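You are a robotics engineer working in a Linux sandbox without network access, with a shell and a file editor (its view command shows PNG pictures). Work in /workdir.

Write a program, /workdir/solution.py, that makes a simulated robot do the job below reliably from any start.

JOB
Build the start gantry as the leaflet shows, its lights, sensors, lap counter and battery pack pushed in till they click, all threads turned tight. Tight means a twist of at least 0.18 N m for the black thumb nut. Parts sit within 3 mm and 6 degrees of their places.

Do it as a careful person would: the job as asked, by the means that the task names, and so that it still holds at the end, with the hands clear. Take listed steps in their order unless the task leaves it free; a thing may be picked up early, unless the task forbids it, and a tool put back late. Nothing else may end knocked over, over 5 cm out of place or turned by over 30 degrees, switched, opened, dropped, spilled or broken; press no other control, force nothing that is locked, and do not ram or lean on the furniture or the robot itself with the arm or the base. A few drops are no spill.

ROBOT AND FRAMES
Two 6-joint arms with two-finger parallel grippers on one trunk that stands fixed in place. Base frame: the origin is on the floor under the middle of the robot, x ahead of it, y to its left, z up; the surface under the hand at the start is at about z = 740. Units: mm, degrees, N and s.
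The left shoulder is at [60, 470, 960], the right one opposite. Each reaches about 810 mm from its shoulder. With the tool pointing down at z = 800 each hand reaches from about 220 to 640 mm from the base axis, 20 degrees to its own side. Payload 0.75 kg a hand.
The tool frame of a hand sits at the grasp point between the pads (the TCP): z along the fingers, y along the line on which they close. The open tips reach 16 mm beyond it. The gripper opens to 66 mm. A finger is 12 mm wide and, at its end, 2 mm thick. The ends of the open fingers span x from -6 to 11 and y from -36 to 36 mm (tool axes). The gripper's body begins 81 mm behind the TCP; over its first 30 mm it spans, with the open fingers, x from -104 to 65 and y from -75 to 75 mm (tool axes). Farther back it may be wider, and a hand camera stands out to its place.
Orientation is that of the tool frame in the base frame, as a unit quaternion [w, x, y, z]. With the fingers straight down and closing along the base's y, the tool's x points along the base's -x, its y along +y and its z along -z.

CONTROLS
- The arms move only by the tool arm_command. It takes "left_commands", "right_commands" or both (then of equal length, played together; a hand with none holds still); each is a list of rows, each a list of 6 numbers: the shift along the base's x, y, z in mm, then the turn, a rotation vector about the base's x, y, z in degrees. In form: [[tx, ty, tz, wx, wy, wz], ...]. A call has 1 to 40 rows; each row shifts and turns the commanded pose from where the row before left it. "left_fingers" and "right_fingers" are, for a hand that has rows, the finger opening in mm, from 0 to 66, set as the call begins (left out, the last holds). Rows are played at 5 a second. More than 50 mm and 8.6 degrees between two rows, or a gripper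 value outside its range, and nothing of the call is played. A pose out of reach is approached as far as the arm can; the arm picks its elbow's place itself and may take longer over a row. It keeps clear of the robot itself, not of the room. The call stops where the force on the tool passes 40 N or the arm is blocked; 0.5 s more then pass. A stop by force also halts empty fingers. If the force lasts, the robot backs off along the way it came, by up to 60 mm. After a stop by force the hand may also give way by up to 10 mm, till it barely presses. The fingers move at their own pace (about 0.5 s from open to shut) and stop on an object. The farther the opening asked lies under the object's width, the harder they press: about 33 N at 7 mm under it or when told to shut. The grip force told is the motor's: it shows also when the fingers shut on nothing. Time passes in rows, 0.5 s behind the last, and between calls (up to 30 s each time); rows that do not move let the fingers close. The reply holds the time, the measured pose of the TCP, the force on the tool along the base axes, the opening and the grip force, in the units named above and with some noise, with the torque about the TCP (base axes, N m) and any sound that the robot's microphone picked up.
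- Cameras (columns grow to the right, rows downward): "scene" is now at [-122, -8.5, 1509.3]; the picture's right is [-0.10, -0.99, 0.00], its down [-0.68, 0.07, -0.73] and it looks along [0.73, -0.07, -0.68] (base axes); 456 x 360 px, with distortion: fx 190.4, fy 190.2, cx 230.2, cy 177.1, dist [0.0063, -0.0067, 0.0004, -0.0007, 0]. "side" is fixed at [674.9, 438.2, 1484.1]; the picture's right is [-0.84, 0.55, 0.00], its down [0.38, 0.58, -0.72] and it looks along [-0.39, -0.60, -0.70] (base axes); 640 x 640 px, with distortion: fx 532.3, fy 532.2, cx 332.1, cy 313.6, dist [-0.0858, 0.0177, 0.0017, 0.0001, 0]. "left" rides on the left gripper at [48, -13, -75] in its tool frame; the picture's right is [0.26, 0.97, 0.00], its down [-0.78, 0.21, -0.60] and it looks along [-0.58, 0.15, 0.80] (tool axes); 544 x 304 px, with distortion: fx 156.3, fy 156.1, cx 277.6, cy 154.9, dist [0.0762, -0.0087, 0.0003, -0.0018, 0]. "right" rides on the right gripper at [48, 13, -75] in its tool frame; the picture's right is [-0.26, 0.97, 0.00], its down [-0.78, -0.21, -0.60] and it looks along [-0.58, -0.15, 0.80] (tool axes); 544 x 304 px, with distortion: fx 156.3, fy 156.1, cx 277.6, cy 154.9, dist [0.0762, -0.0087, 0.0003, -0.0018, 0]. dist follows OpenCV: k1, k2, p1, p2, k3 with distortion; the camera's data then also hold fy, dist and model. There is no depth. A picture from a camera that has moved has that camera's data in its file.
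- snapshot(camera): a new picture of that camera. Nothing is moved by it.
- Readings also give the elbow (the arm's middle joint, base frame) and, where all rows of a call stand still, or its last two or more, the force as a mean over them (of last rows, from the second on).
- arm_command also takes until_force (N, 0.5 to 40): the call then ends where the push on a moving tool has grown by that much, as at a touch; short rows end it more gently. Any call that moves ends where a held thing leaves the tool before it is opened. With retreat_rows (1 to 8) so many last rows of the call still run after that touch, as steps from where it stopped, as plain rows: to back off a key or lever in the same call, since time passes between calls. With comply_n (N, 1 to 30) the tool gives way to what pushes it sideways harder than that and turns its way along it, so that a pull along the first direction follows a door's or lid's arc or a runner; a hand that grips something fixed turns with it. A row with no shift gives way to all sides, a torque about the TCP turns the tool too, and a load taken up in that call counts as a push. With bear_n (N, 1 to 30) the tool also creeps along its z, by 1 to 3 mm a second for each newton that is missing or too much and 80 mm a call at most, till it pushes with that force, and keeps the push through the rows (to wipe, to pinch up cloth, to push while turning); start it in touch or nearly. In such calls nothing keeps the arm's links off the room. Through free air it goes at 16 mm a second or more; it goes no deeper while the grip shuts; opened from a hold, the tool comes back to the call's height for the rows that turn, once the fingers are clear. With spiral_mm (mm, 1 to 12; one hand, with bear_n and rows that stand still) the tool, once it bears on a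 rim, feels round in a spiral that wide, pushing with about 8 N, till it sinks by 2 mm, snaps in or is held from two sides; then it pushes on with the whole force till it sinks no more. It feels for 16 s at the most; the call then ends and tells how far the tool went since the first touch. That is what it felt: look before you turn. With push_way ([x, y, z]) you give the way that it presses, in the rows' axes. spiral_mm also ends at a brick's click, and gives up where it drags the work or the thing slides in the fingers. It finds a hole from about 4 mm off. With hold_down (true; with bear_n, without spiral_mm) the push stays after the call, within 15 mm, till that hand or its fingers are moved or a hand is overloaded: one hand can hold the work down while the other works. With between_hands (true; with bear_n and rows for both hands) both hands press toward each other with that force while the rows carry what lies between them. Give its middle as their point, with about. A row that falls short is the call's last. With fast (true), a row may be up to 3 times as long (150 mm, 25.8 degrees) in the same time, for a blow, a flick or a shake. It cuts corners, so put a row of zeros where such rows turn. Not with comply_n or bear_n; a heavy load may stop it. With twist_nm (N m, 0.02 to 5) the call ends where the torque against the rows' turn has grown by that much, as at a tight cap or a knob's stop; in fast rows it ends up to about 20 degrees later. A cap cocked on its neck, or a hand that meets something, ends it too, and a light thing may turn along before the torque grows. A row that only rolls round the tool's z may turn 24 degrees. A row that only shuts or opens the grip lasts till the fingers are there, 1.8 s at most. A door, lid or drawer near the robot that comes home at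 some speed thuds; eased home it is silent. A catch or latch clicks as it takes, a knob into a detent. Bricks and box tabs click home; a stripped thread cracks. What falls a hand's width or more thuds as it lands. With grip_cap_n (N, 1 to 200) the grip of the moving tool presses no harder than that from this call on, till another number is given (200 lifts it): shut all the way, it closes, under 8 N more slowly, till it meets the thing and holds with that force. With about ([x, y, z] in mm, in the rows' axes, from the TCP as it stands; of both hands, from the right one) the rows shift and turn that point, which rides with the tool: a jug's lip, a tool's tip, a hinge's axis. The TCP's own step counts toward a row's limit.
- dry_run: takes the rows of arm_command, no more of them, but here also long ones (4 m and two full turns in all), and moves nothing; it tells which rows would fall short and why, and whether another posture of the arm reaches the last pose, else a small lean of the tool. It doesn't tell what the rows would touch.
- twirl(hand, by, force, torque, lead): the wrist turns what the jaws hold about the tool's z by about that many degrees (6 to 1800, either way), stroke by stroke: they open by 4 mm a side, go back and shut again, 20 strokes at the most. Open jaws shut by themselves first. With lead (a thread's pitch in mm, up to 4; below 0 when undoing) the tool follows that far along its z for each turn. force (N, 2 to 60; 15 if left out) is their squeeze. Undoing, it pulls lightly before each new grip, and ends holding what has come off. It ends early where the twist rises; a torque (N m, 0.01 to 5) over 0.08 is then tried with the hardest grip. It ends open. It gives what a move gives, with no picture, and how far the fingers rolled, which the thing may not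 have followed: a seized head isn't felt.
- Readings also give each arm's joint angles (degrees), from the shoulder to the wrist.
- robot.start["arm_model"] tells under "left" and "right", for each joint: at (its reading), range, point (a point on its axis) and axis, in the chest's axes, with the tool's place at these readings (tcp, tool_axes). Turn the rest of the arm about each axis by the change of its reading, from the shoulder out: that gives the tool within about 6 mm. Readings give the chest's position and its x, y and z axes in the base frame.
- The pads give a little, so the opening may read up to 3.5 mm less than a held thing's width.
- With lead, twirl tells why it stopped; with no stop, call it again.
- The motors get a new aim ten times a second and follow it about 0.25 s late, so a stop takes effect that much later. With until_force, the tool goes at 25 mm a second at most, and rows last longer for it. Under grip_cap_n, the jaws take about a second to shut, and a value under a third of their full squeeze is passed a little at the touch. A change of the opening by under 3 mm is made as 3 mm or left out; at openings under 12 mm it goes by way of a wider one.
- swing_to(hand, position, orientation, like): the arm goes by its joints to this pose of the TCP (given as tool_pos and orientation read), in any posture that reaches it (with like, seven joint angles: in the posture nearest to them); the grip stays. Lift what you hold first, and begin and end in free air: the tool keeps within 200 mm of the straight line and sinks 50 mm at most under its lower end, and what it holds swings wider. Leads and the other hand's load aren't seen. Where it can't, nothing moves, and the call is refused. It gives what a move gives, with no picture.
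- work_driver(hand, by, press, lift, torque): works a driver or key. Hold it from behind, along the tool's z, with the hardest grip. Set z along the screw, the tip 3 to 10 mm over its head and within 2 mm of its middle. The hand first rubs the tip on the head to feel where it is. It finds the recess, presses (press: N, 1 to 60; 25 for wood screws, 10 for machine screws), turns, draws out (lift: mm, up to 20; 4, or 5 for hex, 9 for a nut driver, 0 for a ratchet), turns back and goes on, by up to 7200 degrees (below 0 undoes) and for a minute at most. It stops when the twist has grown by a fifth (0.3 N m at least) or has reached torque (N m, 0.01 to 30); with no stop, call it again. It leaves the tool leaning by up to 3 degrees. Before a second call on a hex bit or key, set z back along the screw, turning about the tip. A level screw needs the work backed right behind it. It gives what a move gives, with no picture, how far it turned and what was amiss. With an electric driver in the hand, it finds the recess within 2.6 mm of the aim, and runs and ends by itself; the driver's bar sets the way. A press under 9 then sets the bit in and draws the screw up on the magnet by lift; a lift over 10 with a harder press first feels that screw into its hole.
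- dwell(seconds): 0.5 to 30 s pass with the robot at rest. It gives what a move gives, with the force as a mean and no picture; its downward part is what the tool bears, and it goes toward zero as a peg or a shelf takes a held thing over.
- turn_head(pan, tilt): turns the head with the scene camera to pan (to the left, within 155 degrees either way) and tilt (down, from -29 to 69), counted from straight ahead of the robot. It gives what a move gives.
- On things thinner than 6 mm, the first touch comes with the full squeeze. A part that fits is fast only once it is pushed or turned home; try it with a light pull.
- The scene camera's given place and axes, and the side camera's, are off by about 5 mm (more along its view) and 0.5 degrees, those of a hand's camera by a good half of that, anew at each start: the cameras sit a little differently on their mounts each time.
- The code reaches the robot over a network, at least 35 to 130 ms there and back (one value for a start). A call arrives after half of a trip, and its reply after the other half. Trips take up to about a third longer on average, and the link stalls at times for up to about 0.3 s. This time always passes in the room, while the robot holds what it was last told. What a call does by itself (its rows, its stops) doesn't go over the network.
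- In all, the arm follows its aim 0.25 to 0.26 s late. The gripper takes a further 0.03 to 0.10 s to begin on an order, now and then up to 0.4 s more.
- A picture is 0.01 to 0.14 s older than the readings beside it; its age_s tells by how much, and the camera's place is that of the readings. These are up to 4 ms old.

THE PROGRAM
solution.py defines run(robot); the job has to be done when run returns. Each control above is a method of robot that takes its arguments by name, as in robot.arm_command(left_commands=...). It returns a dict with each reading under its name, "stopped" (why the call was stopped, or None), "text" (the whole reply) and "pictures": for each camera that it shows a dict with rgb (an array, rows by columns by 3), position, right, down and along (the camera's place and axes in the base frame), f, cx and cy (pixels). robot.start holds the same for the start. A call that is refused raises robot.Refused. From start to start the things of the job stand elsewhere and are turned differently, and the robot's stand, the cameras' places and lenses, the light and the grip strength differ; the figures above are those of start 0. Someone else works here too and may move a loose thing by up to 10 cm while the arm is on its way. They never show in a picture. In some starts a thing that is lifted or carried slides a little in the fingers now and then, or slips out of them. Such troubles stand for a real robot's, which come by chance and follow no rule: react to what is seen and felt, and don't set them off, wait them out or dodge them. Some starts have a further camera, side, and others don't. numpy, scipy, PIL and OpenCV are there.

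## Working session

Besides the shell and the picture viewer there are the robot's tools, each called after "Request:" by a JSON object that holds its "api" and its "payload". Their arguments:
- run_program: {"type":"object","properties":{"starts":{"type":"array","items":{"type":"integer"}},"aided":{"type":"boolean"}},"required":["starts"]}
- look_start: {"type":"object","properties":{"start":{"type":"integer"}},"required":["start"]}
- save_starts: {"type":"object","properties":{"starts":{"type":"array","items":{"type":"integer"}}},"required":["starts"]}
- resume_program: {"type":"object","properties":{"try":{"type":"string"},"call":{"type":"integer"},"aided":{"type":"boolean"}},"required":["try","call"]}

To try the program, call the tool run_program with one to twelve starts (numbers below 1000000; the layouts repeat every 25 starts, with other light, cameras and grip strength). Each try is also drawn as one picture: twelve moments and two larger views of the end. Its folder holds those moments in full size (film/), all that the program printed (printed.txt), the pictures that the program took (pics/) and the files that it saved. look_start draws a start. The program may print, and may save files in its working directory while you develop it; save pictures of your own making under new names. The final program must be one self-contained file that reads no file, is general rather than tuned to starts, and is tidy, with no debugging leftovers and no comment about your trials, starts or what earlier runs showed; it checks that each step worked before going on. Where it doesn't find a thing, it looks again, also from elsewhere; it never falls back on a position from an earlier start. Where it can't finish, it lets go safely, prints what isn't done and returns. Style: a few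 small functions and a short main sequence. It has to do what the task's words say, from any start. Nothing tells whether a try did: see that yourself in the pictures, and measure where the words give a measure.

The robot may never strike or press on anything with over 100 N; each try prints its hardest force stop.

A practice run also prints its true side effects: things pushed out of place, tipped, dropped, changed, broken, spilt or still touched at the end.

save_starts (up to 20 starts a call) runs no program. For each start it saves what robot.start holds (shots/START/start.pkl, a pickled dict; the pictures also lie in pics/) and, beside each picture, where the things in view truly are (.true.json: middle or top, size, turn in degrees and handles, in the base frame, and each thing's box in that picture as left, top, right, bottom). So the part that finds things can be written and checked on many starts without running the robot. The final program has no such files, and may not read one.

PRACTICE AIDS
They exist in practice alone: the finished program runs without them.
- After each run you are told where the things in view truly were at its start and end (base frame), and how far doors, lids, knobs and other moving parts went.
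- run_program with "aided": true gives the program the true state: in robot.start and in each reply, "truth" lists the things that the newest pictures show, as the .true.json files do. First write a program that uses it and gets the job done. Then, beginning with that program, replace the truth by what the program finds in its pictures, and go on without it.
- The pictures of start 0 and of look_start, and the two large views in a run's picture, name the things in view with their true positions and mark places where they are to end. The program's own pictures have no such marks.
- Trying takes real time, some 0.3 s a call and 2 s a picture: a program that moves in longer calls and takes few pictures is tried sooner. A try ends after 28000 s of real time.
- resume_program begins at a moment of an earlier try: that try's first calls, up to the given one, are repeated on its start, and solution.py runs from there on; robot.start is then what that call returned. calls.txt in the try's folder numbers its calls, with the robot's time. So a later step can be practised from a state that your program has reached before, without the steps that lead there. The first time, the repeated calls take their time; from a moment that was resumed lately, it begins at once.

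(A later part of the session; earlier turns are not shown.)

```bash
cd /workdir/dev; cat src/j_skills.py
```

```text
# ---------------------------------------------------------------- fine moves

def joints_for(arm, tools):
    path = arm.flaws.joints(tools)
    if not np.isfinite(path).all():
        raise Trouble('a place is out of reach')
    return path


def approach(arm, tool, height):
    take_turn(arm)
    travel(arm, raised(tool, height))
    arm.relax()


def settle(arm, tool, leeway=1):
    """Bring the tool to a pose from above, each joint with a run-up that makes its friction known, and trim off the miss."""
    shares = np.array([1, 1, 1, 0.75, 0.5, 0.3, 0.15, 0, 0])[:, None]
    path = joints_for(arm, raised(tool, 11 * shares))
    arm.way = np.where(path[-1] - path[0] > -0.05, 1, -1)
    path -= shares * arm.way * np.maximum(0.35 - np.abs(path[-1] - path[0]), 0)
    for attempt in (1, 2, 3):
        arm.play(arm.eased(path, np.outer(np.sign(np.arange(len(path)) - 1.5), arm.way)))
        miss = difference(tool, arm.tool)
        NOTE('    settle', miss)
        trim = arm.trim + (path[-1] - arm.q) / (arm.trims + 1.15)
        arm.trim, arm.trims = trim / max(np.abs(trim).max() / 2, 1), min(arm.trims + 1, 2)
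        if (np.abs(miss) / [0.5, 0.5, 1.5, 0.6, 0.6, 0.4]).max() < attempt * leeway:
            break


def sink(arm, start, end):
    """Go on from a settled pose to a lower one."""
    step = difference(end, start)
    count = int(np.linalg.norm(step[:3]) / 2.5) + 1
    path = joints_for(arm, nudged(start, np.outer(np.r_[np.arange(1, count + 1) / count, 1], step)))
    arm.play(arm.eased(path, arm.way))


def wiggle(arm, tool):
    """Take the held part round a pose in a small spiral, twisting it to and fro, and come back to the pose."""
    phases = np.radians(np.arange(0, 810, 45))
    sizes = np.r_[np.linspace(1, 2.4, len(phases) - 2), 1, 0]
    steps = np.outer(np.cos(phases), [1, 0, 0, 0, 0, 0]) + np.outer(np.sin(phases), [0, 1, 0, 0, 0, 0])
    steps[:, 5] = min(25 / arm.held.shape.radius, 0.9) * (len(arm.held.sort.spins) <= 4) * np.sin(1.5 * phases)
    path = joints_for(arm, nudged(tool, sizes[:, None] * steps))
    ways = np.sign(np.diff(path, axis=0, prepend=path[-1:]))
    ways[:, 1], ways[-1] = arm.way[1], arm.way
    arm.play(arm.eased(path, ways))
    NOTE('  wiggled', difference(arm.tool, tool), arm.force)


def best_spin(arm, part, T, grip, width):
    """Of the poses that look like T, the one in which the part is best reached with this grip."""
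    poses = T @ part.sort.spins
    return poses[effort(arm, shifted(poses, Z) @ inv(grip), width + SLACK, arm.world.obstacles(part)).argmin()]


# ---------------------------------------------------------------- taking and setting down

def pick(arm, part, grip, width):
    """Take the part with that grip, after a last look at it."""
    world, sort = arm.world, part.sort
    part.T = best_spin(arm, part, part.T, grip, width)
    take_turn(arm)
    arm.fingers(min(width + 24, 66), 1)
    approach(arm, part.T @ inv(grip), 45)
    view = look(arm)
    view.explain(seen_by(view, world.things(part)) + view.fingers)
    T, agreement = polish(world, part, part.T, [view], 2.5)
    quality = appraise(world, part, [(T, agreement)], [view])[0]
    T = min(T @ sort.spins, key=lambda spun: np.abs(spun - part.T)[:3, :3].sum())
    NOTE('pick', sort.name, arm.name, 'lean', angle((T @ inv(grip))[:3, 2], -Z), agreement, quality, difference(T @ pose(part.shape.middle), part.T @ pose(part.shape.middle)))
    if quality < max(0.65 - 0.12 * part.losses, 0.25):
        raise Lost(part)
    part.T, tool = T, T @ inv(grip)
    world.failures.append(tool)
    arm.fingers(width + SLACK, 1)
    settle(arm, raised(tool, 24))
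    for height in (12, 0):
        sink(arm, raised(tool, height + 12), raised(tool, height))
        NOTE('  miss', difference(raised(tool, height), arm.tool))
        if np.linalg.norm(difference(raised(tool, height), arm.tool)[:3]) > 6.5:
            raise Lost(part)
    arm.fingers(0, 5)
    NOTE('  width', arm.width, width)
    if abs(arm.width + 1 - width) > 3.5:
        arm.fingers(width + SLACK)
        raise Lost(part)
    world.failures.pop()
    arm.held, arm.grip = part, pinched(inv(arm.tool) @ part.T, grip)
    glide(arm, shifted(arm.tool, 45 * Z), 8)


def pinched(found, planned):
    """The grip that results when the fingers square up and centre a part that they found at that pose."""
    turn = align(found[:3, :3] @ planned[1, :3].round(), Y)
    held = inv(planned) @ [*(TIPS - 7 * Z), 1]
    return pose((found @ held)[:3] * [1, 0, 1] - turn @ found[:3, :3] @ held[:3], turn @ found[:3, :3])


def check_grip(arm, view):
    """Fit the held part's pose in the hand to the picture, in case it has slid."""
    world, part, pads = arm.world, arm.held, arm.tool @ pose(TIPS - 7 * Z)
    steps = grid(np.arange(-8, 9, 2), 0, np.arange(-8, 11, 2), 0, np.arange(-30, 31, 5), 0).reshape(-1, 6)
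    poses = pads @ nudged(pose(), steps) @ inv(pads) @ arm.tool @ arm.grip
    results = []
    for T, fee in [(arm.tool @ arm.grip, 0), (poses[match(part.shape, poses, [view], 2)[0].argmax()], 0.1)]:
        part.T = T
        motion, agreement = fit(world, [part], [view], pads, [1.5, 0.4, 1.5, 0.6, 2.5, 0.6], (5, 3, 2))
        results.append((agreement - fee, motion @ T))
    NOTE('  grip', [round(float(r[0]), 2) for r in results], difference(inv(pads) @ max(results, key=lambda result: result[0])[1] @ inv(arm.grip) @ pose(TIPS - 7 * Z), pose()))
    part.quality, part.T = max(results, key=lambda result: result[0])
    arm.grip = inv(arm.tool) @ part.T


def shift_grip(arm):
    """Take the held part, which stands in its seat, a little higher up."""
    part, T, tool = arm.held, arm.tool @ arm.grip, raised(arm.tool, 3)
    part.T, arm.held = T, None
    arm.fingers(arm.width + 1 + SLACK, 4)
    settle(arm, tool)
    arm.fingers(0, 5)
    arm.held, arm.grip = part, inv(arm.tool) @ T


def let_go(arm, T):
    """Leave the held part at this pose: stop pushing, open the fingers and draw them away."""
    arm.held.T, arm.held = T, None
    arm.relax()
    arm.fingers(arm.width + 1 + SLACK, 4)
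    glide(arm, raised(arm.tool, 35), 7)


def set_down(arm, T):
    """Put the held part on the table."""
    T = best_spin(arm, arm.held, T, arm.grip, arm.width)
    approach(arm, T @ inv(arm.grip), 30)
    check_grip(arm, look(arm))
    tool = T @ inv(arm.grip)
    settle(arm, raised(tool, 7), 4)
    sink(arm, raised(tool, 7), raised(tool, -3))
    NOTE('  down', difference(arm.tool, tool))
    if arm.tool[2, 3] > tool[2, 3] + 10:
        arm.world.failures.append(tool)
        raise Trouble(f'the {arm.held.sort.name} does not get down to the table')
    let_go(arm, T)


def put_aside(arm):
    """Put the held part on the handiest free bit of the table."""
    poses, fees = placements(arm.world, arm.held)
    tools = poses[:, None] @ arm.held.sort.spins @ inv(arm.grip)
    set_down(arm, poses[np.argmin(fees + effort(arm, tools, arm.width + SLACK, arm.world.obstacles(arm.held)).min(1))])


# ---------------------------------------------------------------- putting in

def sight_gantry(arm, view, place):
    """The base's pose as this picture shows it, at its best round that place on it."""
    world = arm.world
    beams = [part for part in world.parts if part.seat is not None and part.sort is BEAMS]
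    held = [(arm.held.shape, arm.tool @ arm.grip)] if arm.held else []
    frame = pose(apply(world.base.T, place))
    motion, agreement = fit(world, [world.base] + beams, [view], frame, [4, 4, 2, 0.5, 0.5, 1.5], (7, 4, 2, 2), held)
    NOTE('  gantry', agreement, difference(motion @ frame, frame))
    if agreement < 0.4:
        raise Lost(world.base)
    if beams:
        camera, view.camera = view.camera, inv(motion) @ view.camera
        held = [(shape, inv(motion) @ T) for shape, T in held]
        spread = [1.5, 1.5, 0.3, 0.05, 0.05, 0.4]
        second, agreement = fit(world, beams if place[2] > 70 else [world.base], [view], frame, spread, (3, 2), held)
        NOTE('    then', agreement, difference(second @ frame, frame))
        view.camera, motion = camera, motion @ second
    base = motion @ world.base.T
    world.move_base(base, place)
    return base


def take_aim(arm, seat):
    """From a new picture: the held part's pose when it is in the seat, and how far above that its foot still is."""
    view = look(arm)
    check_grip(arm, view)
    goal, feet = sight_gantry(arm, view, seat[:3, 3]) @ seat, arm.held.shape.points
    misses = (apply(arm.held.T, feet) - apply(goal, feet))[feet[:, 2] < 0.5]
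    NOTE('  aim', misses.mean(0), misses[:, 2].max(), difference(arm.held.T, goal)[3:], arm.force)
    return goal, misses[:, 2].max()


def feel_depth(arm, seat, depth):
    """How far the held nut is from where pictures show it: felt by resting it on the stud, beside its bore."""
    above = shifted(arm.world.base.T @ seat, (depth + 5) * Z + 5 * arm.tool[:3, 1]) @ inv(arm.grip)
    settle(arm, above, 2)
    sink(arm, above, shifted(above, -13 * Z))
    _, gap = take_aim(arm, seat)
    sight = arm.held.middle - (arm.tool @ arm.flaws.mount)[:3, 3]
    NOTE('  depth', depth - gap)
    return sight / sight[2] * np.clip(depth - gap, -4, 4)


def enter(arm, seat, depth):
    """Feel the held part's foot into the seat, which is that deep. Returns the tool's poses: now, and with the part home."""
    part = arm.held
    approach(arm, arm.world.base.T @ seat @ inv(arm.grip), depth + 25)
    goal, _ = take_aim(arm, seat)
    if part.quality < 0.42 - 0.08 * part.losses:
        put_aside(arm)
        raise Lost(part)
    error = feel_depth(arm, seat, depth) if part.sort is NUTS else 0 * Z
    for offset in [0 * X, 0 * X, *[1.5 * level(azimuth) for azimuth in (0, 180, 90, 270)]]:
        settle(arm, shifted(goal, (depth + 4) * Z + offset - error) @ inv(arm.grip), 1.5)
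        goal, _ = take_aim(arm, seat)
        above = shifted(goal, (depth + 4) * Z + offset - error) @ inv(arm.grip)
        if np.abs(difference(above, arm.tool)[[0, 1, 5]] / [1, 1, 0.5]).max() > 0.6:
            settle(arm, above)
        probe = shifted(above, -10.5 * Z)
        sink(arm, above, probe)
        NOTE('  probe', difference(arm.tool, probe), arm.force)
        if arm.tool[2, 3] - probe[2, 3] > 2.5 or part.sort is BEAMS:
            wiggle(arm, probe)
        goal, gap = take_aim(arm, seat)
        if gap + error[2] < depth - 2:
            return probe, shifted(goal, -error) @ inv(arm.grip)
    arm.world.failures.append(goal @ inv(arm.grip))
    raise Trouble(f'the {part.sort.name} does not go in')


def feed(arm, tool, home):
    """Lower the held part from that pose of the tool till it is home, and work it loose where it sticks."""
    start = tool[2, 3] - home[2, 3]
    for height in np.linspace(start, -2, int(max(start, 0) / 6) + 2)[1:]:
        sink(arm, tool, shifted(home, height * Z))
        tool = shifted(home, height * Z)
        NOTE('  feed', height, difference(arm.tool, tool), arm.force)
        if arm.tool[2, 3] - tool[2, 3] > 3.7:
            wiggle(arm, tool)


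def push(arm, home):
    """Push the held part straight down, harder and harder, till it clicks or the force is high."""
    q = joints_for(arm, home)
    give = -GIVE * np.degrees(jacobian(arm.side, q[0], (home @ arm.grip)[:3, 3])[2]) / 1000
    for force in range(6, 40, 5):
        if arm.clicked or np.linalg.norm(arm.force) > 34:
            break
        with suppress(Stopped):
            arm.play(arm.eased(q, arm.way) + np.outer([force - 2, force, force], give))
        NOTE('  push', force, difference(arm.tool, home), arm.force)
        if arm.aim is None:
            break


def leave(arm, seat):
    arm.held.seat = seat
    let_go(arm, arm.world.base.T @ seat)


def inspect(arm, part):
    """The pose at which a new picture shows a part that has been put into its seat."""
    view = look(arm)
    sight_gantry(arm, view, part.seat[:3, 3])
    motion, agreement = fit(arm.world, [part], [view], part.T, [1.5, 1.5, 3, 1.5, 1.5, 1.5])
    NOTE('  left', agreement, difference(motion @ part.T, part.T))
    if agreement < 0.25:
        part.seat = None
        raise Lost(part)
    return motion @ part.T


def drive_in(arm, seat, depth, clicking):
    """Put the held part into the seat till it clicks or, if it has no catch, is seen to be home."""
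    seat = inv(arm.world.base.T) @ best_spin(arm, arm.held, arm.world.base.T @ seat, arm.grip, arm.width)
    arm.clicked = False
    tool, home = enter(arm, seat, depth)
    for attempt in range(4):
        feed(arm, tool, home)
        if clicking and (arm.tool[2, 3] - home[2, 3] < depth - 5.5 or attempt > 1):
            push(arm, home)
        if clicking and arm.clicked:
            return leave(arm, seat)
        if clicking:
            arm.relax()
        goal, gap = take_aim(arm, seat)
        if not clicking and gap < 3:
            return leave(arm, seat)
        NOTE('** not home', gap)
        if clicking and gap < 4.5 and attempt == 1:
            shift_grip(arm)
        home = goal @ inv(arm.grip)
        tool = shifted(home, (gap + 1) * Z)
        sink(arm, arm.tool, tool)
    arm.world.failures.append(home)
    raise Trouble(f'the {arm.held.sort.name} does not go home')


def click_in(arm, seat, depth):
    drive_in(arm, seat, depth, True)


def slide_in(arm, seat, depth):
    """Put in a part that goes home by its weight, and see that it stays there."""
    part = arm.held
    drive_in(arm, seat, depth, False)
    T = inspect(arm, part)
    if T[2, 3] > part.T[2, 3] + 3:
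        part.seat, part.T = None, T
        raise Trouble(f'the {part.sort.name} is not home')


# ---------------------------------------------------------------- the nuts

TIGHT = 0.28  # N m on the wrist, its own friction included
ROUND_NUT = 48.0  # the opening at which the fingers turn freely round a nut


def stroke(arm, T, grip):
    """The turns of the nut, step by step, along the longest clockwise stroke that the hand can make with this grip."""
    turns = pose(R=rot(np.outer(np.arange(0, -720, -7.5), Z)))
    q = arm.flaws.joints(T @ turns @ inv(grip))
    things = arm.world.obstacles(*[part for part in arm.world.parts if part.seat is not None])
    free = strain(q) + risk(arm, np.nan_to_num(q), ROUND_NUT, things, 12) < 1.3
    free[1:] &= np.abs(np.diff(q, axis=0)).max(1) < 20
    lengths = np.zeros(len(free) + 1, int)
    for i in reversed(range(len(free))):
        lengths[i] = free[i] * (lengths[i + 1] + 1)
    return turns[lengths.argmax():][:np.clip(lengths.max(), 1, 38)]


def start_nut(arm, seat, depth):
    """Set the held nut on its stud and turn it on, bearing down lightly, as far as the hand can."""
    turns = stroke(arm, arm.world.base.T @ seat, arm.grip)
    _, home = enter(arm, seat @ turns[0], depth)
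    NOTE('  first stroke', len(turns))
    spin(arm, shifted(home, -4.5 * Z) @ arm.grip @ inv(turns[0]) @ turns @ inv(arm.grip))
    leave(arm, shifted(seat, -3 * Z))


def twist(arm):
    """The clockwise torque that the hand exerts."""
    return -arm.moment @ arm.tool[:3, 2]


def spin(arm, tools):
    """Turn the gripped nut along these poses of the tool. Returns whether it has met resistance."""
    try:
        arm.follow(joints_for(arm, tools), twist_nm=0.11)
    except Stopped:
        NOTE('  stopped', twist(arm), arm.width, arm.force)
        return True
    NOTE('  turned', twist(arm), arm.width, arm.force, difference(arm.tool, tools[-1]))
    return twist(arm) > 0.15 or arm.width < 22


def prove(arm, tools):
    """Turn the gripped nut on in small steps. Returns whether it is tight."""
    path = joints_for(arm, tools[:7])
    for q in (path[1:, None] * [[0.5], [1]] + path[:-1, None] * [[0.5], [0]]).reshape(-1, 6):
        arm.follow(q[None])
        NOTE('  step', twist(arm), arm.width, arm.force)
        if twist(arm) > TIGHT:
            arm.relax()
            return True
    return False


def tighten(world, nut):
    """Turn a nut down its stud, stroke by stroke, till it has proved tight in two fresh grips."""
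    grips = [inv(pose(9.5 * Z, aimed(0, lean)) @ pose(8 * Z - TIPS)) for lean in (0, 10, -10, 20, -20, 30, -30, 40, -40)]
    arm, grip, turns = max(((arm, grip, stroke(arm, nut.T, grip)) for arm in world.arms for grip in grips),
                           key=lambda way: len(way[2]) * way[1][2, 2] ** 10)
    NOTE('tighten', arm.name, angle(grip[2, :3], -Z), len(turns))
    take_turn(arm)
    arm.fingers(ROUND_NUT, 1)
    approach(arm, nut.T @ turns[0] @ inv(grip), 25)
    inspect(arm, nut)
    firm = 0
    for _ in range(500 // len(turns) + 6):
        tools = sight_gantry(arm, look(arm), nut.seat[:3, 3]) @ nut.seat @ turns @ inv(grip)
        settle(arm, tools[0], 3)
        arm.fingers(0, 4)
        if abs(arm.width - 25) > 3:
            arm.fingers(ROUND_NUT)
            raise Trouble('the fingers miss the thumb nut')
        firm = (firm + 1) * (prove if firm else spin)(arm, tools)
        arm.fingers(ROUND_NUT)
        if firm == 3:
            return glide(arm, raised(arm.tool, 35), 7)
        back = joints_for(arm, raised(tools, 11))[::-1]
        arm.follow(back[np.abs(back - arm.q).sum(1).argmin():])
    raise Trouble('the thumb nut does not get tight')
```

```bash
cd /workdir/dev; cat src/k_main.py; cat src/e_arm.py
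```

```text
# ---------------------------------------------------------------- the job

# In the leaflet's order: the sort, the place of its foot on the base, how deep it enters there, and how it is put in.
STEPS = [(POSTS, (25, 150, 6), 19.6, slide_in), (POSTS, (25, -150, 6), 19.6, slide_in),
         (BEAMS, (25, 0, 86), 26, slide_in),
         (NUTS, (25, 150, 108.5), 3.5, start_nut), (NUTS, (25, -150, 108.5), 3.5, start_nut),
         (SENSORS, (25, 88, 80), 22, click_in), (SENSORS, (25, -88, 80), 22, click_in),
         *[(sort, (25, y, 89), 13, click_in) for sort, y in zip(LAMPS, (40, 0, -40))],
         (COUNTERS, (-33, 140, 6), 10.5, click_in), (BATTERIES, (-33, -148, 6), 15.8, click_in)]


def get_ready(world):
    """Find the fixtures, learn the arms' flaws and find the parts, as far as that is still to do."""
    if world.bounds is None:
        for arm in world.arms:
            park(arm)
        overview(world)
    for arm in world.arms:
        if not arm.flaws.values.any():
            calibrate(arm)
    find(world, [part for part in world.parts if part.T is None])


def back_off(world):
    """After trouble: open empty fingers a little, and raise each hand that is low."""
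    for arm in world.arms:
        if arm.tool[2, 3] < TABLE + 150:
            if not arm.held and 12 < arm.width < 56:
                arm.fingers(arm.width + 6)
            glide(arm, raised(arm.tool, 40), 7)


def regain(world):
    """Find again whatever has been lost."""
    if world.base.lost:
        find_base(world)
        world.base.lost = False
    for part in world.parts:
        if part.lost:
            find(world, [part], None if part.T is None else part.middle)
            part.lost = False


def bring(world, sort, seat, depth, put_in):
    """Take a loose part of the sort, by way of the table if it needs another grip, and put it into the seat."""
    for _ in range(9):
        parts = [arm.held for arm in world.arms if arm.held] or [p for p in world.parts if p.sort is sort and p.seat is None]
        plans = [plan(world, part, world.base.T @ seat) for part in parts]
        best = int(np.argmin([entry[0] for entry in plans]))
        cost, arm, grip, width, stop = plans[best]
        NOTE('plan', sort.name, cost, arm.name, width, None if stop is None else stop[:3, 3])
        carriers = [arm for arm in world.arms if arm.held]
        if cost > 4 * BLOCKED and not carriers:
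            break
        if cost > 4 * BLOCKED:
            put_aside(carriers[0])
        elif not carriers:
            pick(arm, parts[best], grip, width)
        elif stop is not None:
            set_down(arm, stop)
        else:
            return put_in(arm, seat, depth)
    raise Trouble(f'there is no way to bring the {sort.name} to its place')


def install(world, sort, place, depth, put_in):
    """Do one step of the leaflet, as far as that is still to do."""
    def seated():
        return [part for part in world.parts if part.sort is sort and part.seat is not None and part.seat[1, 3] * place[1] >= 0]

    if not seated():
        bring(world, sort, pose(place), depth, put_in)
    if sort is NUTS:
        tighten(world, seated()[0])


def clear_away(world):
    """Set down whatever is held, and take the hands clear."""
    for arm in world.arms:
        if arm.held:
            put_aside(arm)
    for arm in world.arms:
        park(arm)


def persist(world, action, *arguments):
    """Do something, and try it again after trouble. Returns the last trouble if all attempts fail."""
    failure = None
    for _ in range(8):
        try:
            if failure:
                back_off(world)
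                if action is not clear_away:
                    regain(world)
            return action(world, *arguments)
        except Trouble as trouble:
            NOTE('** TROUBLE', trouble)
            failure = str(trouble)
    return failure


def run(robot):
    world, steps = World(robot), list(STEPS)
    failure = persist(world, get_ready)
    while steps and not failure:
        failure = persist(world, install, *steps[0])
        steps = steps if failure else steps[1:]
    persist(world, clear_away)
    if failure:
        print(f'Stopped because {failure}. Not done:', ', '.join(sort.name for sort, *_ in steps))
    else:
        print('The start gantry is built.')


# ---------------------------------------------------------------- kinematics
# These functions take and give stacks of joint angles and poses.

SIDES = dict(left=-1.0, right=1.0)
UPPER_ARM, FOREARM, HAND_LENGTH = np.array([59.6, 0, 300]), 300.0, 199.75
LOWEST, HIGHEST = np.array([[-150, -95, 28, -166, 16, -166], [150, 64, 168, 166, 119, 166]])


def shoulder(side):
    return np.array([60, -470 * side, 960])


def chain(side, q):
    """The tool's poses, and a point on and the direction of each joint's axis."""
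    frames, axes = [np.eye(3)], []
    for angles, axis in zip(np.atleast_2d(q).T, (side * Z, Y, Y, side * Z, Y, side * Z)):
        frames.append(frames[-1] @ rot(np.outer(angles, axis)))
        axes.append(frames[-1] @ axis)
    elbow = shoulder(side) + frames[2] @ UPPER_ARM
    wrist, root = elbow + FOREARM * frames[3] @ Z, shoulder(side) + 0 * elbow
    tool = pose(wrist + HAND_LENGTH * frames[6] @ Z, frames[6])
    return tool, np.stack([root, root, elbow, wrist, wrist, wrist], 1), np.stack(axes, 1)


def unchain(side, T):
    """Joint angles for the tool's poses; NaN where they are out of reach."""
    x, y, z = (T[:, :3, 3] - HAND_LENGTH * T[:, :3, 2] - shoulder(side)).T
    upper, crook = np.linalg.norm(UPPER_ARM), np.arctan2(UPPER_ARM[0], UPPER_ARM[2])
    cosine = (x * x + y * y + z * z - upper ** 2 - FOREARM ** 2) / (2 * upper * FOREARM)
    bend = np.arccos(np.clip(cosine, -1, 1))
    lift = np.arctan2(np.hypot(x, y), z) - np.arctan2(FOREARM * np.sin(bend), upper + FOREARM * np.cos(bend))
    waist = np.arctan2(y, x)
    M = (rot(np.outer(np.degrees(waist), Z)) @ rot(np.outer(np.degrees(lift + bend), Y))).transpose(0, 2, 1) @ T[:, :3, :3]
    q = np.column_stack([side * waist, lift - crook, bend + crook, side * np.arctan2(M[:, 1, 2], M[:, 0, 2]),
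                         np.arccos(np.clip(M[:, 2, 2], -1, 1)), side * np.arctan2(M[:, 2, 1], -M[:, 2, 0])])
    return np.where(cosine[:, None] < 1, np.degrees(q), np.nan)


def jacobian(side, q, point):
    """The shift of a point that rides with the tool, and the tool's turn, for a degree of each joint."""
    _, origins, axes = chain(side, q)
    return np.vstack([np.radians(np.cross(axes[0], point - origins[0])).T, axes[0].T])


def gravity(side, q):
    """The moment of the arm's own weight on each joint, in N m."""
    tool, origins, axes = chain(side, q)
    links = [((origins[:, 0] + origins[:, 2]) / 2, 2), ((origins[:, 2] + origins[:, 3]) / 2, 3),
             (tool[:, :3] @ [-10, 0, -130, 1], 6)]
    return sum((axes * np.cross(middle[:, None] - origins, -0.0078 * Z)).sum(2) * (np.arange(6) < borne_by)
               for middle, borne_by in links)


# ---------------------------------------------------------------- the arms

MOUNTS = dict(left=pose([48.2, -12.7, -74.6], rot([-31.13, -23.98, 72.42])),
              right=pose([48.2, 12.7, -74.6], rot([-25.67, -33.36, 100.78])))
DROOP = np.array([0.3, 0.157, 0.118, 1.0, 0.44, 1.0])  # degrees that a joint sinks under its command for each N m
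PLAY = np.array([0.1, 0.18, 0.2, 0.05, 0.07, 0.05])    # degrees that a command leads before the joint's friction yields
GRIND = np.array([0, 0.08, 0.05, 0, 0.17, 0])          # and more of them for each N m
GIVE = np.array([0.7, 0.28, 0.2, 1.2, 0.4, 4.0])       # degrees that a joint gives way for each N m of a push


class Flaws:
    """How an arm differs from its readings: joint zeros, sag, the place of its foot and its camera's seat."""

    SPREAD = np.r_[1.2, 0.7, 0.7, 3, 3, 3, 0.01, 0.1, 0.15, 0.7, 0.7, 0.7, 14, 12, 4, 2, 2, 4, 0.3, 0.3, 0.3]

    def __init__(self, name, values=np.zeros(21)):
        self.side, self.values = SIDES[name], values
        self.zeros, self.sag, self.foot = values[:6], values[6:12], values[12:15]
        self.mount = MOUNTS[name] @ pose(values[15:18], rot(values[18:]))

    def tools(self, q):
        return pose(self.foot) @ chain(self.side, q + self.zeros + self.sag * gravity(self.side, q))[0]

    def joints(self, tools):
        q = unchain(self.side, pose(-self.foot) @ tools.reshape(-1, 4, 4)) - self.zeros
        return q - self.sag * gravity(self.side, np.nan_to_num(q))


class Arm:
    """One arm. `aim` is its commanded pose where that is known, `grip` the pose of the held part in the tool's frame."""

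    def __init__(self, world, name):
        self.world, self.robot, self.name, self.side = world, world.robot, name, SIDES[name]
        self.flaws, self.aim, self.held, self.grip = Flaws(name), None, None, None
        self.way, self.trim, self.trims, self.clicked = 0, 0, 0, False
        self.read(self.robot.start)

    def read(self, reply):
        """Take in a reply; the tool's pose refines the coarsely rounded joint angles."""
        q = np.delete(np.array(reply[self.name + '_joint angles'], float), 2)
        turn = Rotation.from_quat(np.roll(reply[self.name + '_orientation'], -1)).as_matrix()
        told, weights = pose(reply[self.name + '_tool_pos'], turn), np.repeat([0.4, 0.7], 3)
        J = jacobian(self.side, q, told[:3, 3]) * weights[:, None]
        self.q = q + np.linalg.solve(J.T @ J + np.eye(6), J.T @ (weights * difference(told, chain(self.side, q)[0][0])))
        self.width, self.force = reply[self.name + '_grip_width'], np.array(reply[self.name + '_force'])
        self.moment = np.array(reply[self.name + '_moment'])
        self.clicked |= bool(re.search('heard.*(snap|click)', reply['text']))
        if self.held and self.width < 12:
            part, self.held, self.aim = self.held, None, None
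            part.T = self.tool @ self.grip
            raise Lost(part)
        return reply

    @property
    def tool(self):
        return self.flaws.tools(self.q[None])[0]

    def command(self, rows, **options):
        try:
            reply = self.robot.arm_command(**{self.name + '_commands': np.asarray(rows).tolist()}, **options)
        except self.robot.Refused as refusal:
            raise Trouble(str(refusal)) from refusal
        if self.read(reply)['stopped'] or 'out of reach' in reply['text']:
            self.aim = None
            raise Stopped(reply['stopped'] or f'the {self.name} arm falls short')

    def fingers(self, opening, rows=3):
        if self.aim is None:
            self.relax()
        self.command(np.zeros((rows, 6)), **{self.name + '_fingers': float(np.clip(opening, 0, 66))})

    def eased(self, q, way=0):
        """The commands that bring the joints to q as they move that way, or let them hang there at rest."""
        moments = gravity(self.side, q)
        return q - DROOP * moments + way * (PLAY + GRIND * np.abs(moments)) + self.trim

    def relax(self):
        """Stop pushing and hang where the arm is. This makes the commanded pose known, too."""
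        aim, self.aim = chain(self.side, self.eased(self.q))[0][0], chain(self.side, self.q)[0][0]
        turn = np.roll(Rotation.from_matrix(aim[:3, :3]).as_quat(), 1)
        with suppress(self.robot.Refused):
            reply = self.robot.swing_to(hand=self.name, position=aim[:3, 3].tolist(), orientation=turn.tolist(),
                                        like=np.insert(self.q, 2, 0).tolist())
            if not self.read(reply)['stopped']:
                self.aim = aim
        if self.aim is not aim: NOTE('** relax failed')

    def play(self, commands, **options):
        """Send joint commands as rows, split where they are too long, and see that the arm keeps up."""
        if self.aim is None:
            self.relax()
        aims = [self.aim]
        for goal in chain(self.side, commands)[0]:
            step = difference(goal, aims[-1])
            parts = int(max(np.linalg.norm(step[:3]) / 45, np.linalg.norm(step[3:]) / 8.4)) + 1
            aims += list(nudged(aims[-1], np.outer(np.arange(1, parts + 1) / parts, step)))
        for first in range(0, len(aims) - 1, 40):
            batch = np.array(aims[first:first + 41])
            self.command(difference(batch[1:], batch[:-1]), **options)
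            self.aim = batch[-1]
            lag = difference(chain(self.side, self.eased(self.q))[0][0], self.aim)
            if np.linalg.norm(lag * [1, 1, 1, 4, 4, 4]) > 36 + 2.5 * max(self.force[2], 0):
                self.aim = None
                raise Stopped(f'the {self.name} arm is held back')

    def follow(self, path, **options):
        """Move through joint angles, each joint's command leading by its play."""
        steps = np.diff(np.vstack([self.q, path]), axis=0)
        commands = self.eased(path, np.where(np.abs(steps) > 0.02, np.sign(steps), 0))
        self.play(np.vstack([commands, commands[-1]]), **options)

    def between(self, start, goal, pace=1.0):
        """Joint angles from start to goal in steps that fit into rows, slowing down at the end."""
        tools = chain(self.side, np.linspace(start, goal, 21))[0]
        steps = difference(tools[1:], tools[:-1]).reshape(-1, 2, 3)
        count = int(20 * (np.linalg.norm(steps, axis=2) / [32, 6]).max() / pace) + 1
        shares = np.r_[np.arange(1, count), count - 0.3, count] / count
        return start + np.outer(shares, goal - start)
```

```bash
cd /workdir/dev; cat src/f_world.py src/g_look.py
```

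```text
# ---------------------------------------------------------------- the workplace and the room in it

class Trouble(Exception):
    """Something did not go as planned."""


class Stopped(Trouble):
    """A move ended early."""


class Lost(Trouble):
    """A thing is not where it was thought to be."""

    def __init__(self, thing):
        super().__init__(f'the {thing.sort.name if thing.sort else "base"} is not where it was')
        thing.lost, thing.losses = True, thing.losses + 1


class Thing:
    """A shape at a pose, None while unknown. A part has a sort too, and a seat on the base once it is put there."""

    def __init__(self, shape, sort=None):
        self.shape, self.sort, self.T, self.seat = shape, sort, None, None
        self.quality, self.lost, self.losses = 0, False, 0

    @property
    def middle(self):
        return apply(self.T, self.shape.middle)


class World:
    def __init__(self, robot):
        self.robot = robot
        self.arms = [Arm(self, name) for name in SIDES]
        self.base, self.holder, self.leaflet = Thing(BASE), Thing(HOLDER), Thing(LEAFLET)
        self.parts = [Thing(sort.shape, sort=sort) for sort in SORTS for _ in range(sort.count)]
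        self.room, self.bounds, self.failures = [], None, []

    def things(self, *skipped):
        """The shapes and poses of all that is known to be on the table."""
        skipped += tuple(arm.held for arm in self.arms)
        return [(thing.shape, thing.T) for thing in [self.base, self.holder, self.leaflet] + self.parts
                if thing.T is not None and thing not in skipped]

    def obstacles(self, *skipped):
        """The things and the room; while parts are missing, also all the space in which they may be."""
        missing = [part.sort for part in self.parts if part.T is None]
        return self.things(*skipped) + self.room + [(UNKNOWN, pose((TABLE + (106 if POSTS in missing else 45)) * Z))] * bool(missing)

    def move_base(self, T, place=np.zeros(3)):
        """Note where the base is, with all that is built on it: level on the table, and with this place as in T."""
        turn = rot(heading(T[:3, 0]) * Z)
        self.base.T = pose([*(apply(T, place) - turn @ place)[:2], TABLE], turn)
        for part in self.parts:
            if part.seat is not None:
                part.T = self.base.T @ part.seat


def hand_balls():
    """Balls that fill the hand, with a margin: x, y, z, radius, and the share of the opening that is added to y."""
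    balls = [(53, 0, -85, 24, 0), (30, 0, -92, 16, 0), (-4, 0, -120, 36, 0), (0, 0, -160, 48, 0), (0, 0, -200, 48, 0)]
    balls += [(x, y, -92, 19, 0) for x in (-9, 4) for y in np.linspace(-61, 61, 7)]
    for back in (1, 5, 10, 16, 23, 31, 40, 50, 61, 72):
        radius = min(0.8 + 0.19 * back, 11)
        balls += [(x, side * (min(1.4 + 0.4 * back, 27) - radius), TIPS[2] - back, radius + 0.05 * back, side / 2)
                  for x in np.linspace(radius - 2.2 - back / 3, 8.1 + 0.25 * back - radius, 3) for side in (-1, 1)]
    return np.array(balls + [(-50, 0, -128, 26, 0), (-78, 0, -122, 34, 0), (-92, 0, -114, 32, 0)])


HAND = hand_balls()
UNKNOWN = Shape(box((0, 1500), (-1500, 1500), (-500, 0), 'table'), dots=20)
TRUNK = Shape(box((-400, 182), (-700, 700), (700, 840), 'black'),
              *[lathe([(r, 800), (r, top)], 'black', 60, y) for y in (-470, 470) for r, top in [(100, 870), (65, 1000)]])


def hand_at(tools, openings):
    """The middles of the hand's balls."""
    return apply(tools, HAND[:, :3]) + (np.reshape(openings, (-1, 1)) * HAND[:, 4])[..., None] * tools[:, None, :3, 1]


def pinch(gaps, margin):
    """The cost of leaving so little room: 0 with the margin, 1 at a touch and steeply more beyond."""
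    return np.clip(1 - gaps / margin, 0, 1) ** 2 + 4 * np.maximum(-gaps, 0)


def crowding(balls, radii, things, margin):
    """For each set of balls, the cost of how near it comes to the things."""
    cost, reach = np.zeros(len(balls)), radii + margin
    low, high = (balls - reach[:, None]).min(1), (balls + reach[:, None]).max(1)
    for shape, T in things:
        corners = apply(T, shape.points)
        sets = np.flatnonzero(((high > corners.min(0)) & (low < corners.max(0))).all(1))
        n, m = np.nonzero(balls[sets, :, 2] - reach < corners[:, 2].max())
        local = apply(inv(T), balls[sets[n], m])
        near = (np.abs(local - shape.middle) < np.ptp(shape.points, axis=0) / 2 + reach[m, None]).all(1)
        if near.any():
            gaps = np.min([s.distance(local[near]) for s in shape.solids if not s.flat], 0) - radii[m[near]]
            least = np.full(len(balls), np.inf)
            np.minimum.at(least, sets[n[near]], gaps)
            cost += pinch(least, margin)
    return cost


def strain(q):
    """The cost of joint angles near their limits; infinite beyond them."""
    room = np.nan_to_num(np.minimum(q - LOWEST, HIGHEST - q), nan=-1)
    return np.where(room.min(1) > 0, 2 * (np.clip(1 - room / [20, 15, 19, 20, 20, 15], 0, 1) ** 2).sum(1), np.inf)


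def risk(arm, q, openings, things, margin, laden=False):
    """The cost of how near the arm (if laden, with its part) comes to the things and the robot itself at these angles."""
    tools = arm.flaws.tools(q)
    hand, joints = hand_at(tools, openings), chain(arm.side, q)[1] + arm.flaws.foot
    forearm = joints[:, 3:4] + np.linspace(0.1, 1, 9)[:, None] * (joints[:, 2:3] - joints[:, 3:4])
    folded = (np.linalg.norm(hand[:, -2:, None] - forearm[:, None, :3], axis=3) - HAND[-2:, 3:4]).min((1, 2)) - 24
    things = things + [(TRUNK, pose(arm.flaws.foot))]
    cost = crowding(np.hstack([hand, forearm]), np.r_[HAND[:, 3], [38] * 9], things, margin) + pinch(folded, 5)
    if laden:
        dots = arm.held.shape.dots[::len(arm.held.shape.dots) // 80]
        cost += crowding(apply(tools @ arm.grip, dots), np.zeros(len(dots)), things, margin)
    return cost


# ---------------------------------------------------------------- moving about

DOWN = np.diag([-1.0, 1, -1])
BLOCKED = 8.0  # a cost that is too high to take


def aimed(azimuth, lean, roll=0.0):
    """The tool pointing down, leaned so that it points toward the azimuth, and rolled."""
    return rot(np.multiply.outer(azimuth, Z)) @ rot(np.multiply.outer(lean, -Y)) @ DOWN @ rot(np.multiply.outer(roll, Z))


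def ladder(arm, q):
    """Joint angles for the same tool pose, for higher ones nearer the shoulder, and for the arm drawn in."""
    tool = arm.flaws.tools(q[None])[0]
    inward = unit((shoulder(arm.side) - tool[:3, 3]) * [1, 1, 0])
    rungs = arm.flaws.joints(shifted(tool, np.array([45 * Z, 100 * Z + 15 * inward, 170 * Z + 50 * inward])))
    return [q, *rungs[np.isfinite(strain(rungs))], np.array([q[0], -18, 112, 0, 86, q[5]])]


def travel(arm, tool):
    """Take the tool to a pose by the shortest of several ways that keeps clear of everything."""
    goal, things = arm.flaws.joints(tool)[0], arm.world.obstacles()
    if np.isinf(strain(goal[None])[0]):
        raise Trouble('a place is out of reach')
    limit = 4 + risk(arm, np.array([arm.q, goal]), arm.width, things, 22, arm.held).max()

    def toll(a, b):
        costs = risk(arm, arm.between(a, b, 0.7), arm.width, things, 22, arm.held)
        return 0.3 + 0.1 * len(costs) + costs.sum() + 1000 * (costs.max() > limit)

    stops, routes = ladder(arm, arm.q) + ladder(arm, goal)[::-1], [(0, [])]
    for j, stop in enumerate(stops[1:], 1):
        routes.append(min((cost + toll(stops[i], stop), route + [j]) for i, (cost, route) in enumerate(routes)))
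    cost, route = routes[-1]
    if cost > 1000:
        arm.world.failures.append(tool)
        raise Trouble('there is no free way')
    arm.trim, arm.trims = 0, 0
    for j in route:
        arm.follow(arm.between(arm.q, stops[j], 0.6 if arm.held else 1.0))


def glide(arm, tool, stride=12.0):
    """Take the tool to a pose in a straight line."""
    step = difference(tool, arm.tool)
    count = int(max(np.linalg.norm(step[:3]) / stride, np.linalg.norm(step[3:]) / 4)) + 1
    path = arm.flaws.joints(nudged(arm.tool, np.outer(np.arange(1, count + 1) / count, step)))
    path = path[np.isfinite(path).all(1)]
    if len(path):
        arm.follow(np.clip(path, LOWEST - 3, HIGHEST + 3))


def park(arm):
    """Take the arm out of the other's way, unless it is there."""
    tool = pose([270, -470 * arm.side, 1000], aimed(0, 0))
    if np.linalg.norm(difference(tool, arm.tool)) > 30:
        travel(arm, tool)


def take_turn(arm):
    for other in arm.world.arms:
        if other is not arm:
            park(other)


# ---------------------------------------------------------------- looking

def look(arm):
    """A picture from the hand's camera, with the fingers marked as hiding what lies behind them."""
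    arm.read(arm.robot.dwell(seconds=0.5))
    view = View(arm.robot.snapshot(camera=arm.name)['pictures'][arm.name], arm.tool @ arm.flaws.mount)
    view.balance(grid(*np.linspace(*arm.world.bounds, 80).T[:2], TABLE).reshape(-1, 3))
    view.fingers = [(FINGERS[s], inv(arm.flaws.mount) @ pose(s * (arm.width + 1) / 2 * Y)) for s in (-1, 1)]
    view.explain(view.fingers)
    return view


def viewpoint(arm, target, distance, elevation=70, earlier=()):
    """A tool pose that shows the target from about that far and high, but not from where earlier views saw it."""
    turns = aimed(*grid(np.arange(0, 360, 30), [0, 20, 40, 60], np.arange(-150, 181, 30)).reshape(-1, 3).T)
    tools = pose(target - turns @ apply(arm.flaws.mount, distance * unit([0, -0.15, 1])), turns)
    q, lines = arm.flaws.joints(tools), unit((tools @ arm.flaws.mount)[:, :3, 3] - target)
    cost = strain(q) + np.nan_to_num(np.abs(q - arm.q)).max(1) / 120 + ((np.degrees(np.arcsin(lines[:, 2])) - elevation) / 20) ** 2
    for view in earlier:
        cost += 4 * np.exp((lines @ unit(view.camera[:3, 3] - target) - 1) / 0.12)
    best = np.argsort(cost)[:min(150, np.isfinite(cost).sum())]
    if not len(best):
        return np.inf, None
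    hidden = cast([(shape, pose(-target - 20 * Z) @ T) for shape, T in arm.world.things()], lines[best])[0]
    cost = cost[best] + 3 * risk(arm, q[best], 66, arm.world.obstacles(), 20) + 3 * ((hidden > 25) & (hidden < distance))
    return cost.min(), tools[best[cost.argmin()]]


def look_at(world, target, distance, elevation=70, earlier=()):
    """A picture of the target by the free arm that is best placed for it, or None."""
    arms = [arm for arm in world.arms if not arm.held]
    choices = [viewpoint(arm, target, distance, elevation, earlier) for arm in arms]
    costs = [cost + np.linalg.norm(target - arm.tool[:3, 3]) / 400 for arm, (cost, _) in zip(arms, choices)]
    best = int(np.argmin(costs))
    if costs[best] > 2 * BLOCKED:
        return None
    take_turn(arms[best])
    if arms[best].width < 60:
        arms[best].fingers(66, 1)
    travel(arms[best], choices[best][1])
    return look(arms[best])


def patch_sizes(mask):
    _, labels, stats, _ = cv2.connectedComponentsWithStats(cv2.morphologyEx(np.uint8(mask), cv2.MORPH_OPEN, np.ones((3, 3))))
    return stats[labels, cv2.CC_STAT_AREA] * (labels > 0)


def overview(world):
    """Find the table, the base, the holder and the leaflet roughly with the head's camera."""
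    world.robot.turn_head(pan=-5, tilt=48)
    view = View(world.robot.snapshot(camera='scene')['pictures']['scene'])
    plane = grid(np.arange(150, 950, 5), np.arange(-850, 650, 5), TABLE)[:, :, 0]
    view.balance(plane[20:90:3, 80:230:3].reshape(-1, 3))
    pixels = view.project(plane)
    red, green, blue = cv2.split(view.sample(pixels))
    low, high = world.bounds = np.percentile(plane[patch_sizes((green > 1.17 * red) & (green > 1.1 * blue)) > 500], [0.2, 99.8], 0)
    on_table = ((plane >= low) & (plane <= high)).all(-1)
    poses = pose(plane[::3, ::3][on_table[::3, ::3]])
    for thing, shape in [(world.base, BLURRED_BASE), (world.holder, HOLDER)]:
        thing.T = climb(shape, poses[np.argsort(-match(shape, poses, [view])[0])[:3]], [view], [8, 8, 0, 0, 0, 2], 12)[0]
    view.explain(seen_by(view, [(BASE, world.base.T)]))
    sizes = patch_sizes(on_table & (view.sample(pixels, np.float32(view.evidence[CODE['white']])) > 0))
    paper = plane[sizes > sizes.max() / 8]
    paper = paper[(paper[:, 0] > world.base.T[0, 3]) & (paper[:, 0] < plane[sizes == sizes.max()][:, 0].min() + 50)]
    world.leaflet.T = pose([np.percentile(paper[:, 0], 6), (paper[:, 1].min() + paper[:, 1].max()) / 2, TABLE]) @ EASEL
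    walls = box((high[0], 1500), (-1500, 1500), (0, 2000), 'white'), box((-500, 1500), (-1500, low[1]), (0, 2000), 'white')
    world.room = [(Shape(solid, dots=20), pose()) for solid in [*walls, box((0, 1500), (-1500, 1500), (0, TABLE), 'table')]]


# ---------------------------------------------------------------- calibration

# place from the base's middle (y toward the arm's own side), azimuth, lean and roll
STATIONS = [((-60, 60, 155), 30, 15, 0), ((-40, 110, 145), -10, 25, -35), ((-70, 20, 140), 75, 20, 50),
            ((-90, 40, 155), 0, 55, 0), ((-20, 90, 140), 40, 5, -60), ((-50, 70, 140), 60, 30, 160)]


def sight_base(arm, view, doubt):
    """The camera's pose as the base in the picture gives it, and a matrix that weighs its errors; None if unclear."""
    base, camera = arm.world.base.T, view.camera
    if doubt:
        values = arm.flaws.values + doubt * np.random.default_rng(0).normal(size=(250, 21)) * Flaws.SPREAD
        cameras = np.array([f.tools(arm.q[None])[0] @ f.mount for f in [Flaws(arm.name, v) for v in values]])
        poses = camera @ inv(cameras) @ base
        poses = poses[np.argsort(-match(BLURRED_BASE, poses, [view])[0])[:5]]
        camera = base @ inv(climb(BLURRED_BASE, poses, [view], [8, 8, 8, 2, 2, 3], 12, 20)[0]) @ camera
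    x, covariance, counts = fit_edges([view], lambda x: [[(BASE, inv(nudged(camera, x)) @ base)] + view.fingers], [0],
                                      [8, 8, 8, 4, 4, 4], (6, 4, 2, 2), 3)
    if counts[0, 0] > 120 and counts[0, 1] > 0.65:
        return nudged(camera, x), np.linalg.cholesky(inv(covariance + np.diag(np.repeat([0.15, 0.04], 3) ** 2))).T


def fit_flaws(name, sightings):
    q, cameras, weights = map(np.array, zip(*sightings))

    def misfit(x):
        flaws = Flaws(name, x * Flaws.SPREAD)
        return np.r_[(weights @ difference(flaws.tools(q) @ flaws.mount, cameras)[..., None]).ravel(), x]

    return Flaws(name, least_squares(misfit, np.zeros(21), loss='soft_l1', f_scale=2).x * Flaws.SPREAD)


def calibrate(arm):
    """Learn the arm's flaws from pictures of the base in several postures."""
    take_turn(arm)
    sightings = []
    for count, (place, azimuth, lean, roll) in enumerate(STATIONS * 2):
        if count >= len(STATIONS) == len(sightings):
            break
        place = arm.world.base.T[:3, 3] + np.multiply(place, [1, -arm.side, 1])
        places = place + np.outer(np.arange(0, 150, 15), unit((shoulder(arm.side) - place) * [1, 1, 0]))
        tools = pose(places, aimed(arm.side * azimuth, lean, arm.side * roll))
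        q = arm.flaws.joints(tools)
        costs = strain(q) + risk(arm, np.nan_to_num(q), 66, arm.world.obstacles(), 25) + 0.2 * np.arange(len(q))
        if costs.min() < BLOCKED:
            travel(arm, tools[costs.argmin()])
            sighting = sight_base(arm, look(arm), [1, 0.5, 0.3, 0][min(len(sightings), 3)])
            if sighting:
                sightings.append((arm.q, *sighting))
                arm.flaws = fit_flaws(arm.name, sightings)
    if len(sightings) < 4:
        raise Trouble(f'the {arm.name} hand does not see the base well enough')


def survey(world, earlier):
    """Pictures of the whole table from the hands, from other sides than the earlier ones."""
    low, high = world.bounds
    targets = grid(np.arange(max(low[0], 200) + 70, high[0] - 100, 150), np.linspace(high[1] - 100, low[1] + 120, 6), TABLE)
    targets = targets[:, :, 0].swapaxes(0, 1)
    targets[1::2] = targets[1::2, ::-1].copy()
    views = []
    for target in targets.reshape(-1, 3):
        behind, aside, _ = apply(inv(world.leaflet.T), target)
        if behind < 0 or abs(aside) > 210:
            views.append(look_at(world, target, 250, 70, earlier))
    return [view for view in views if view]
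```

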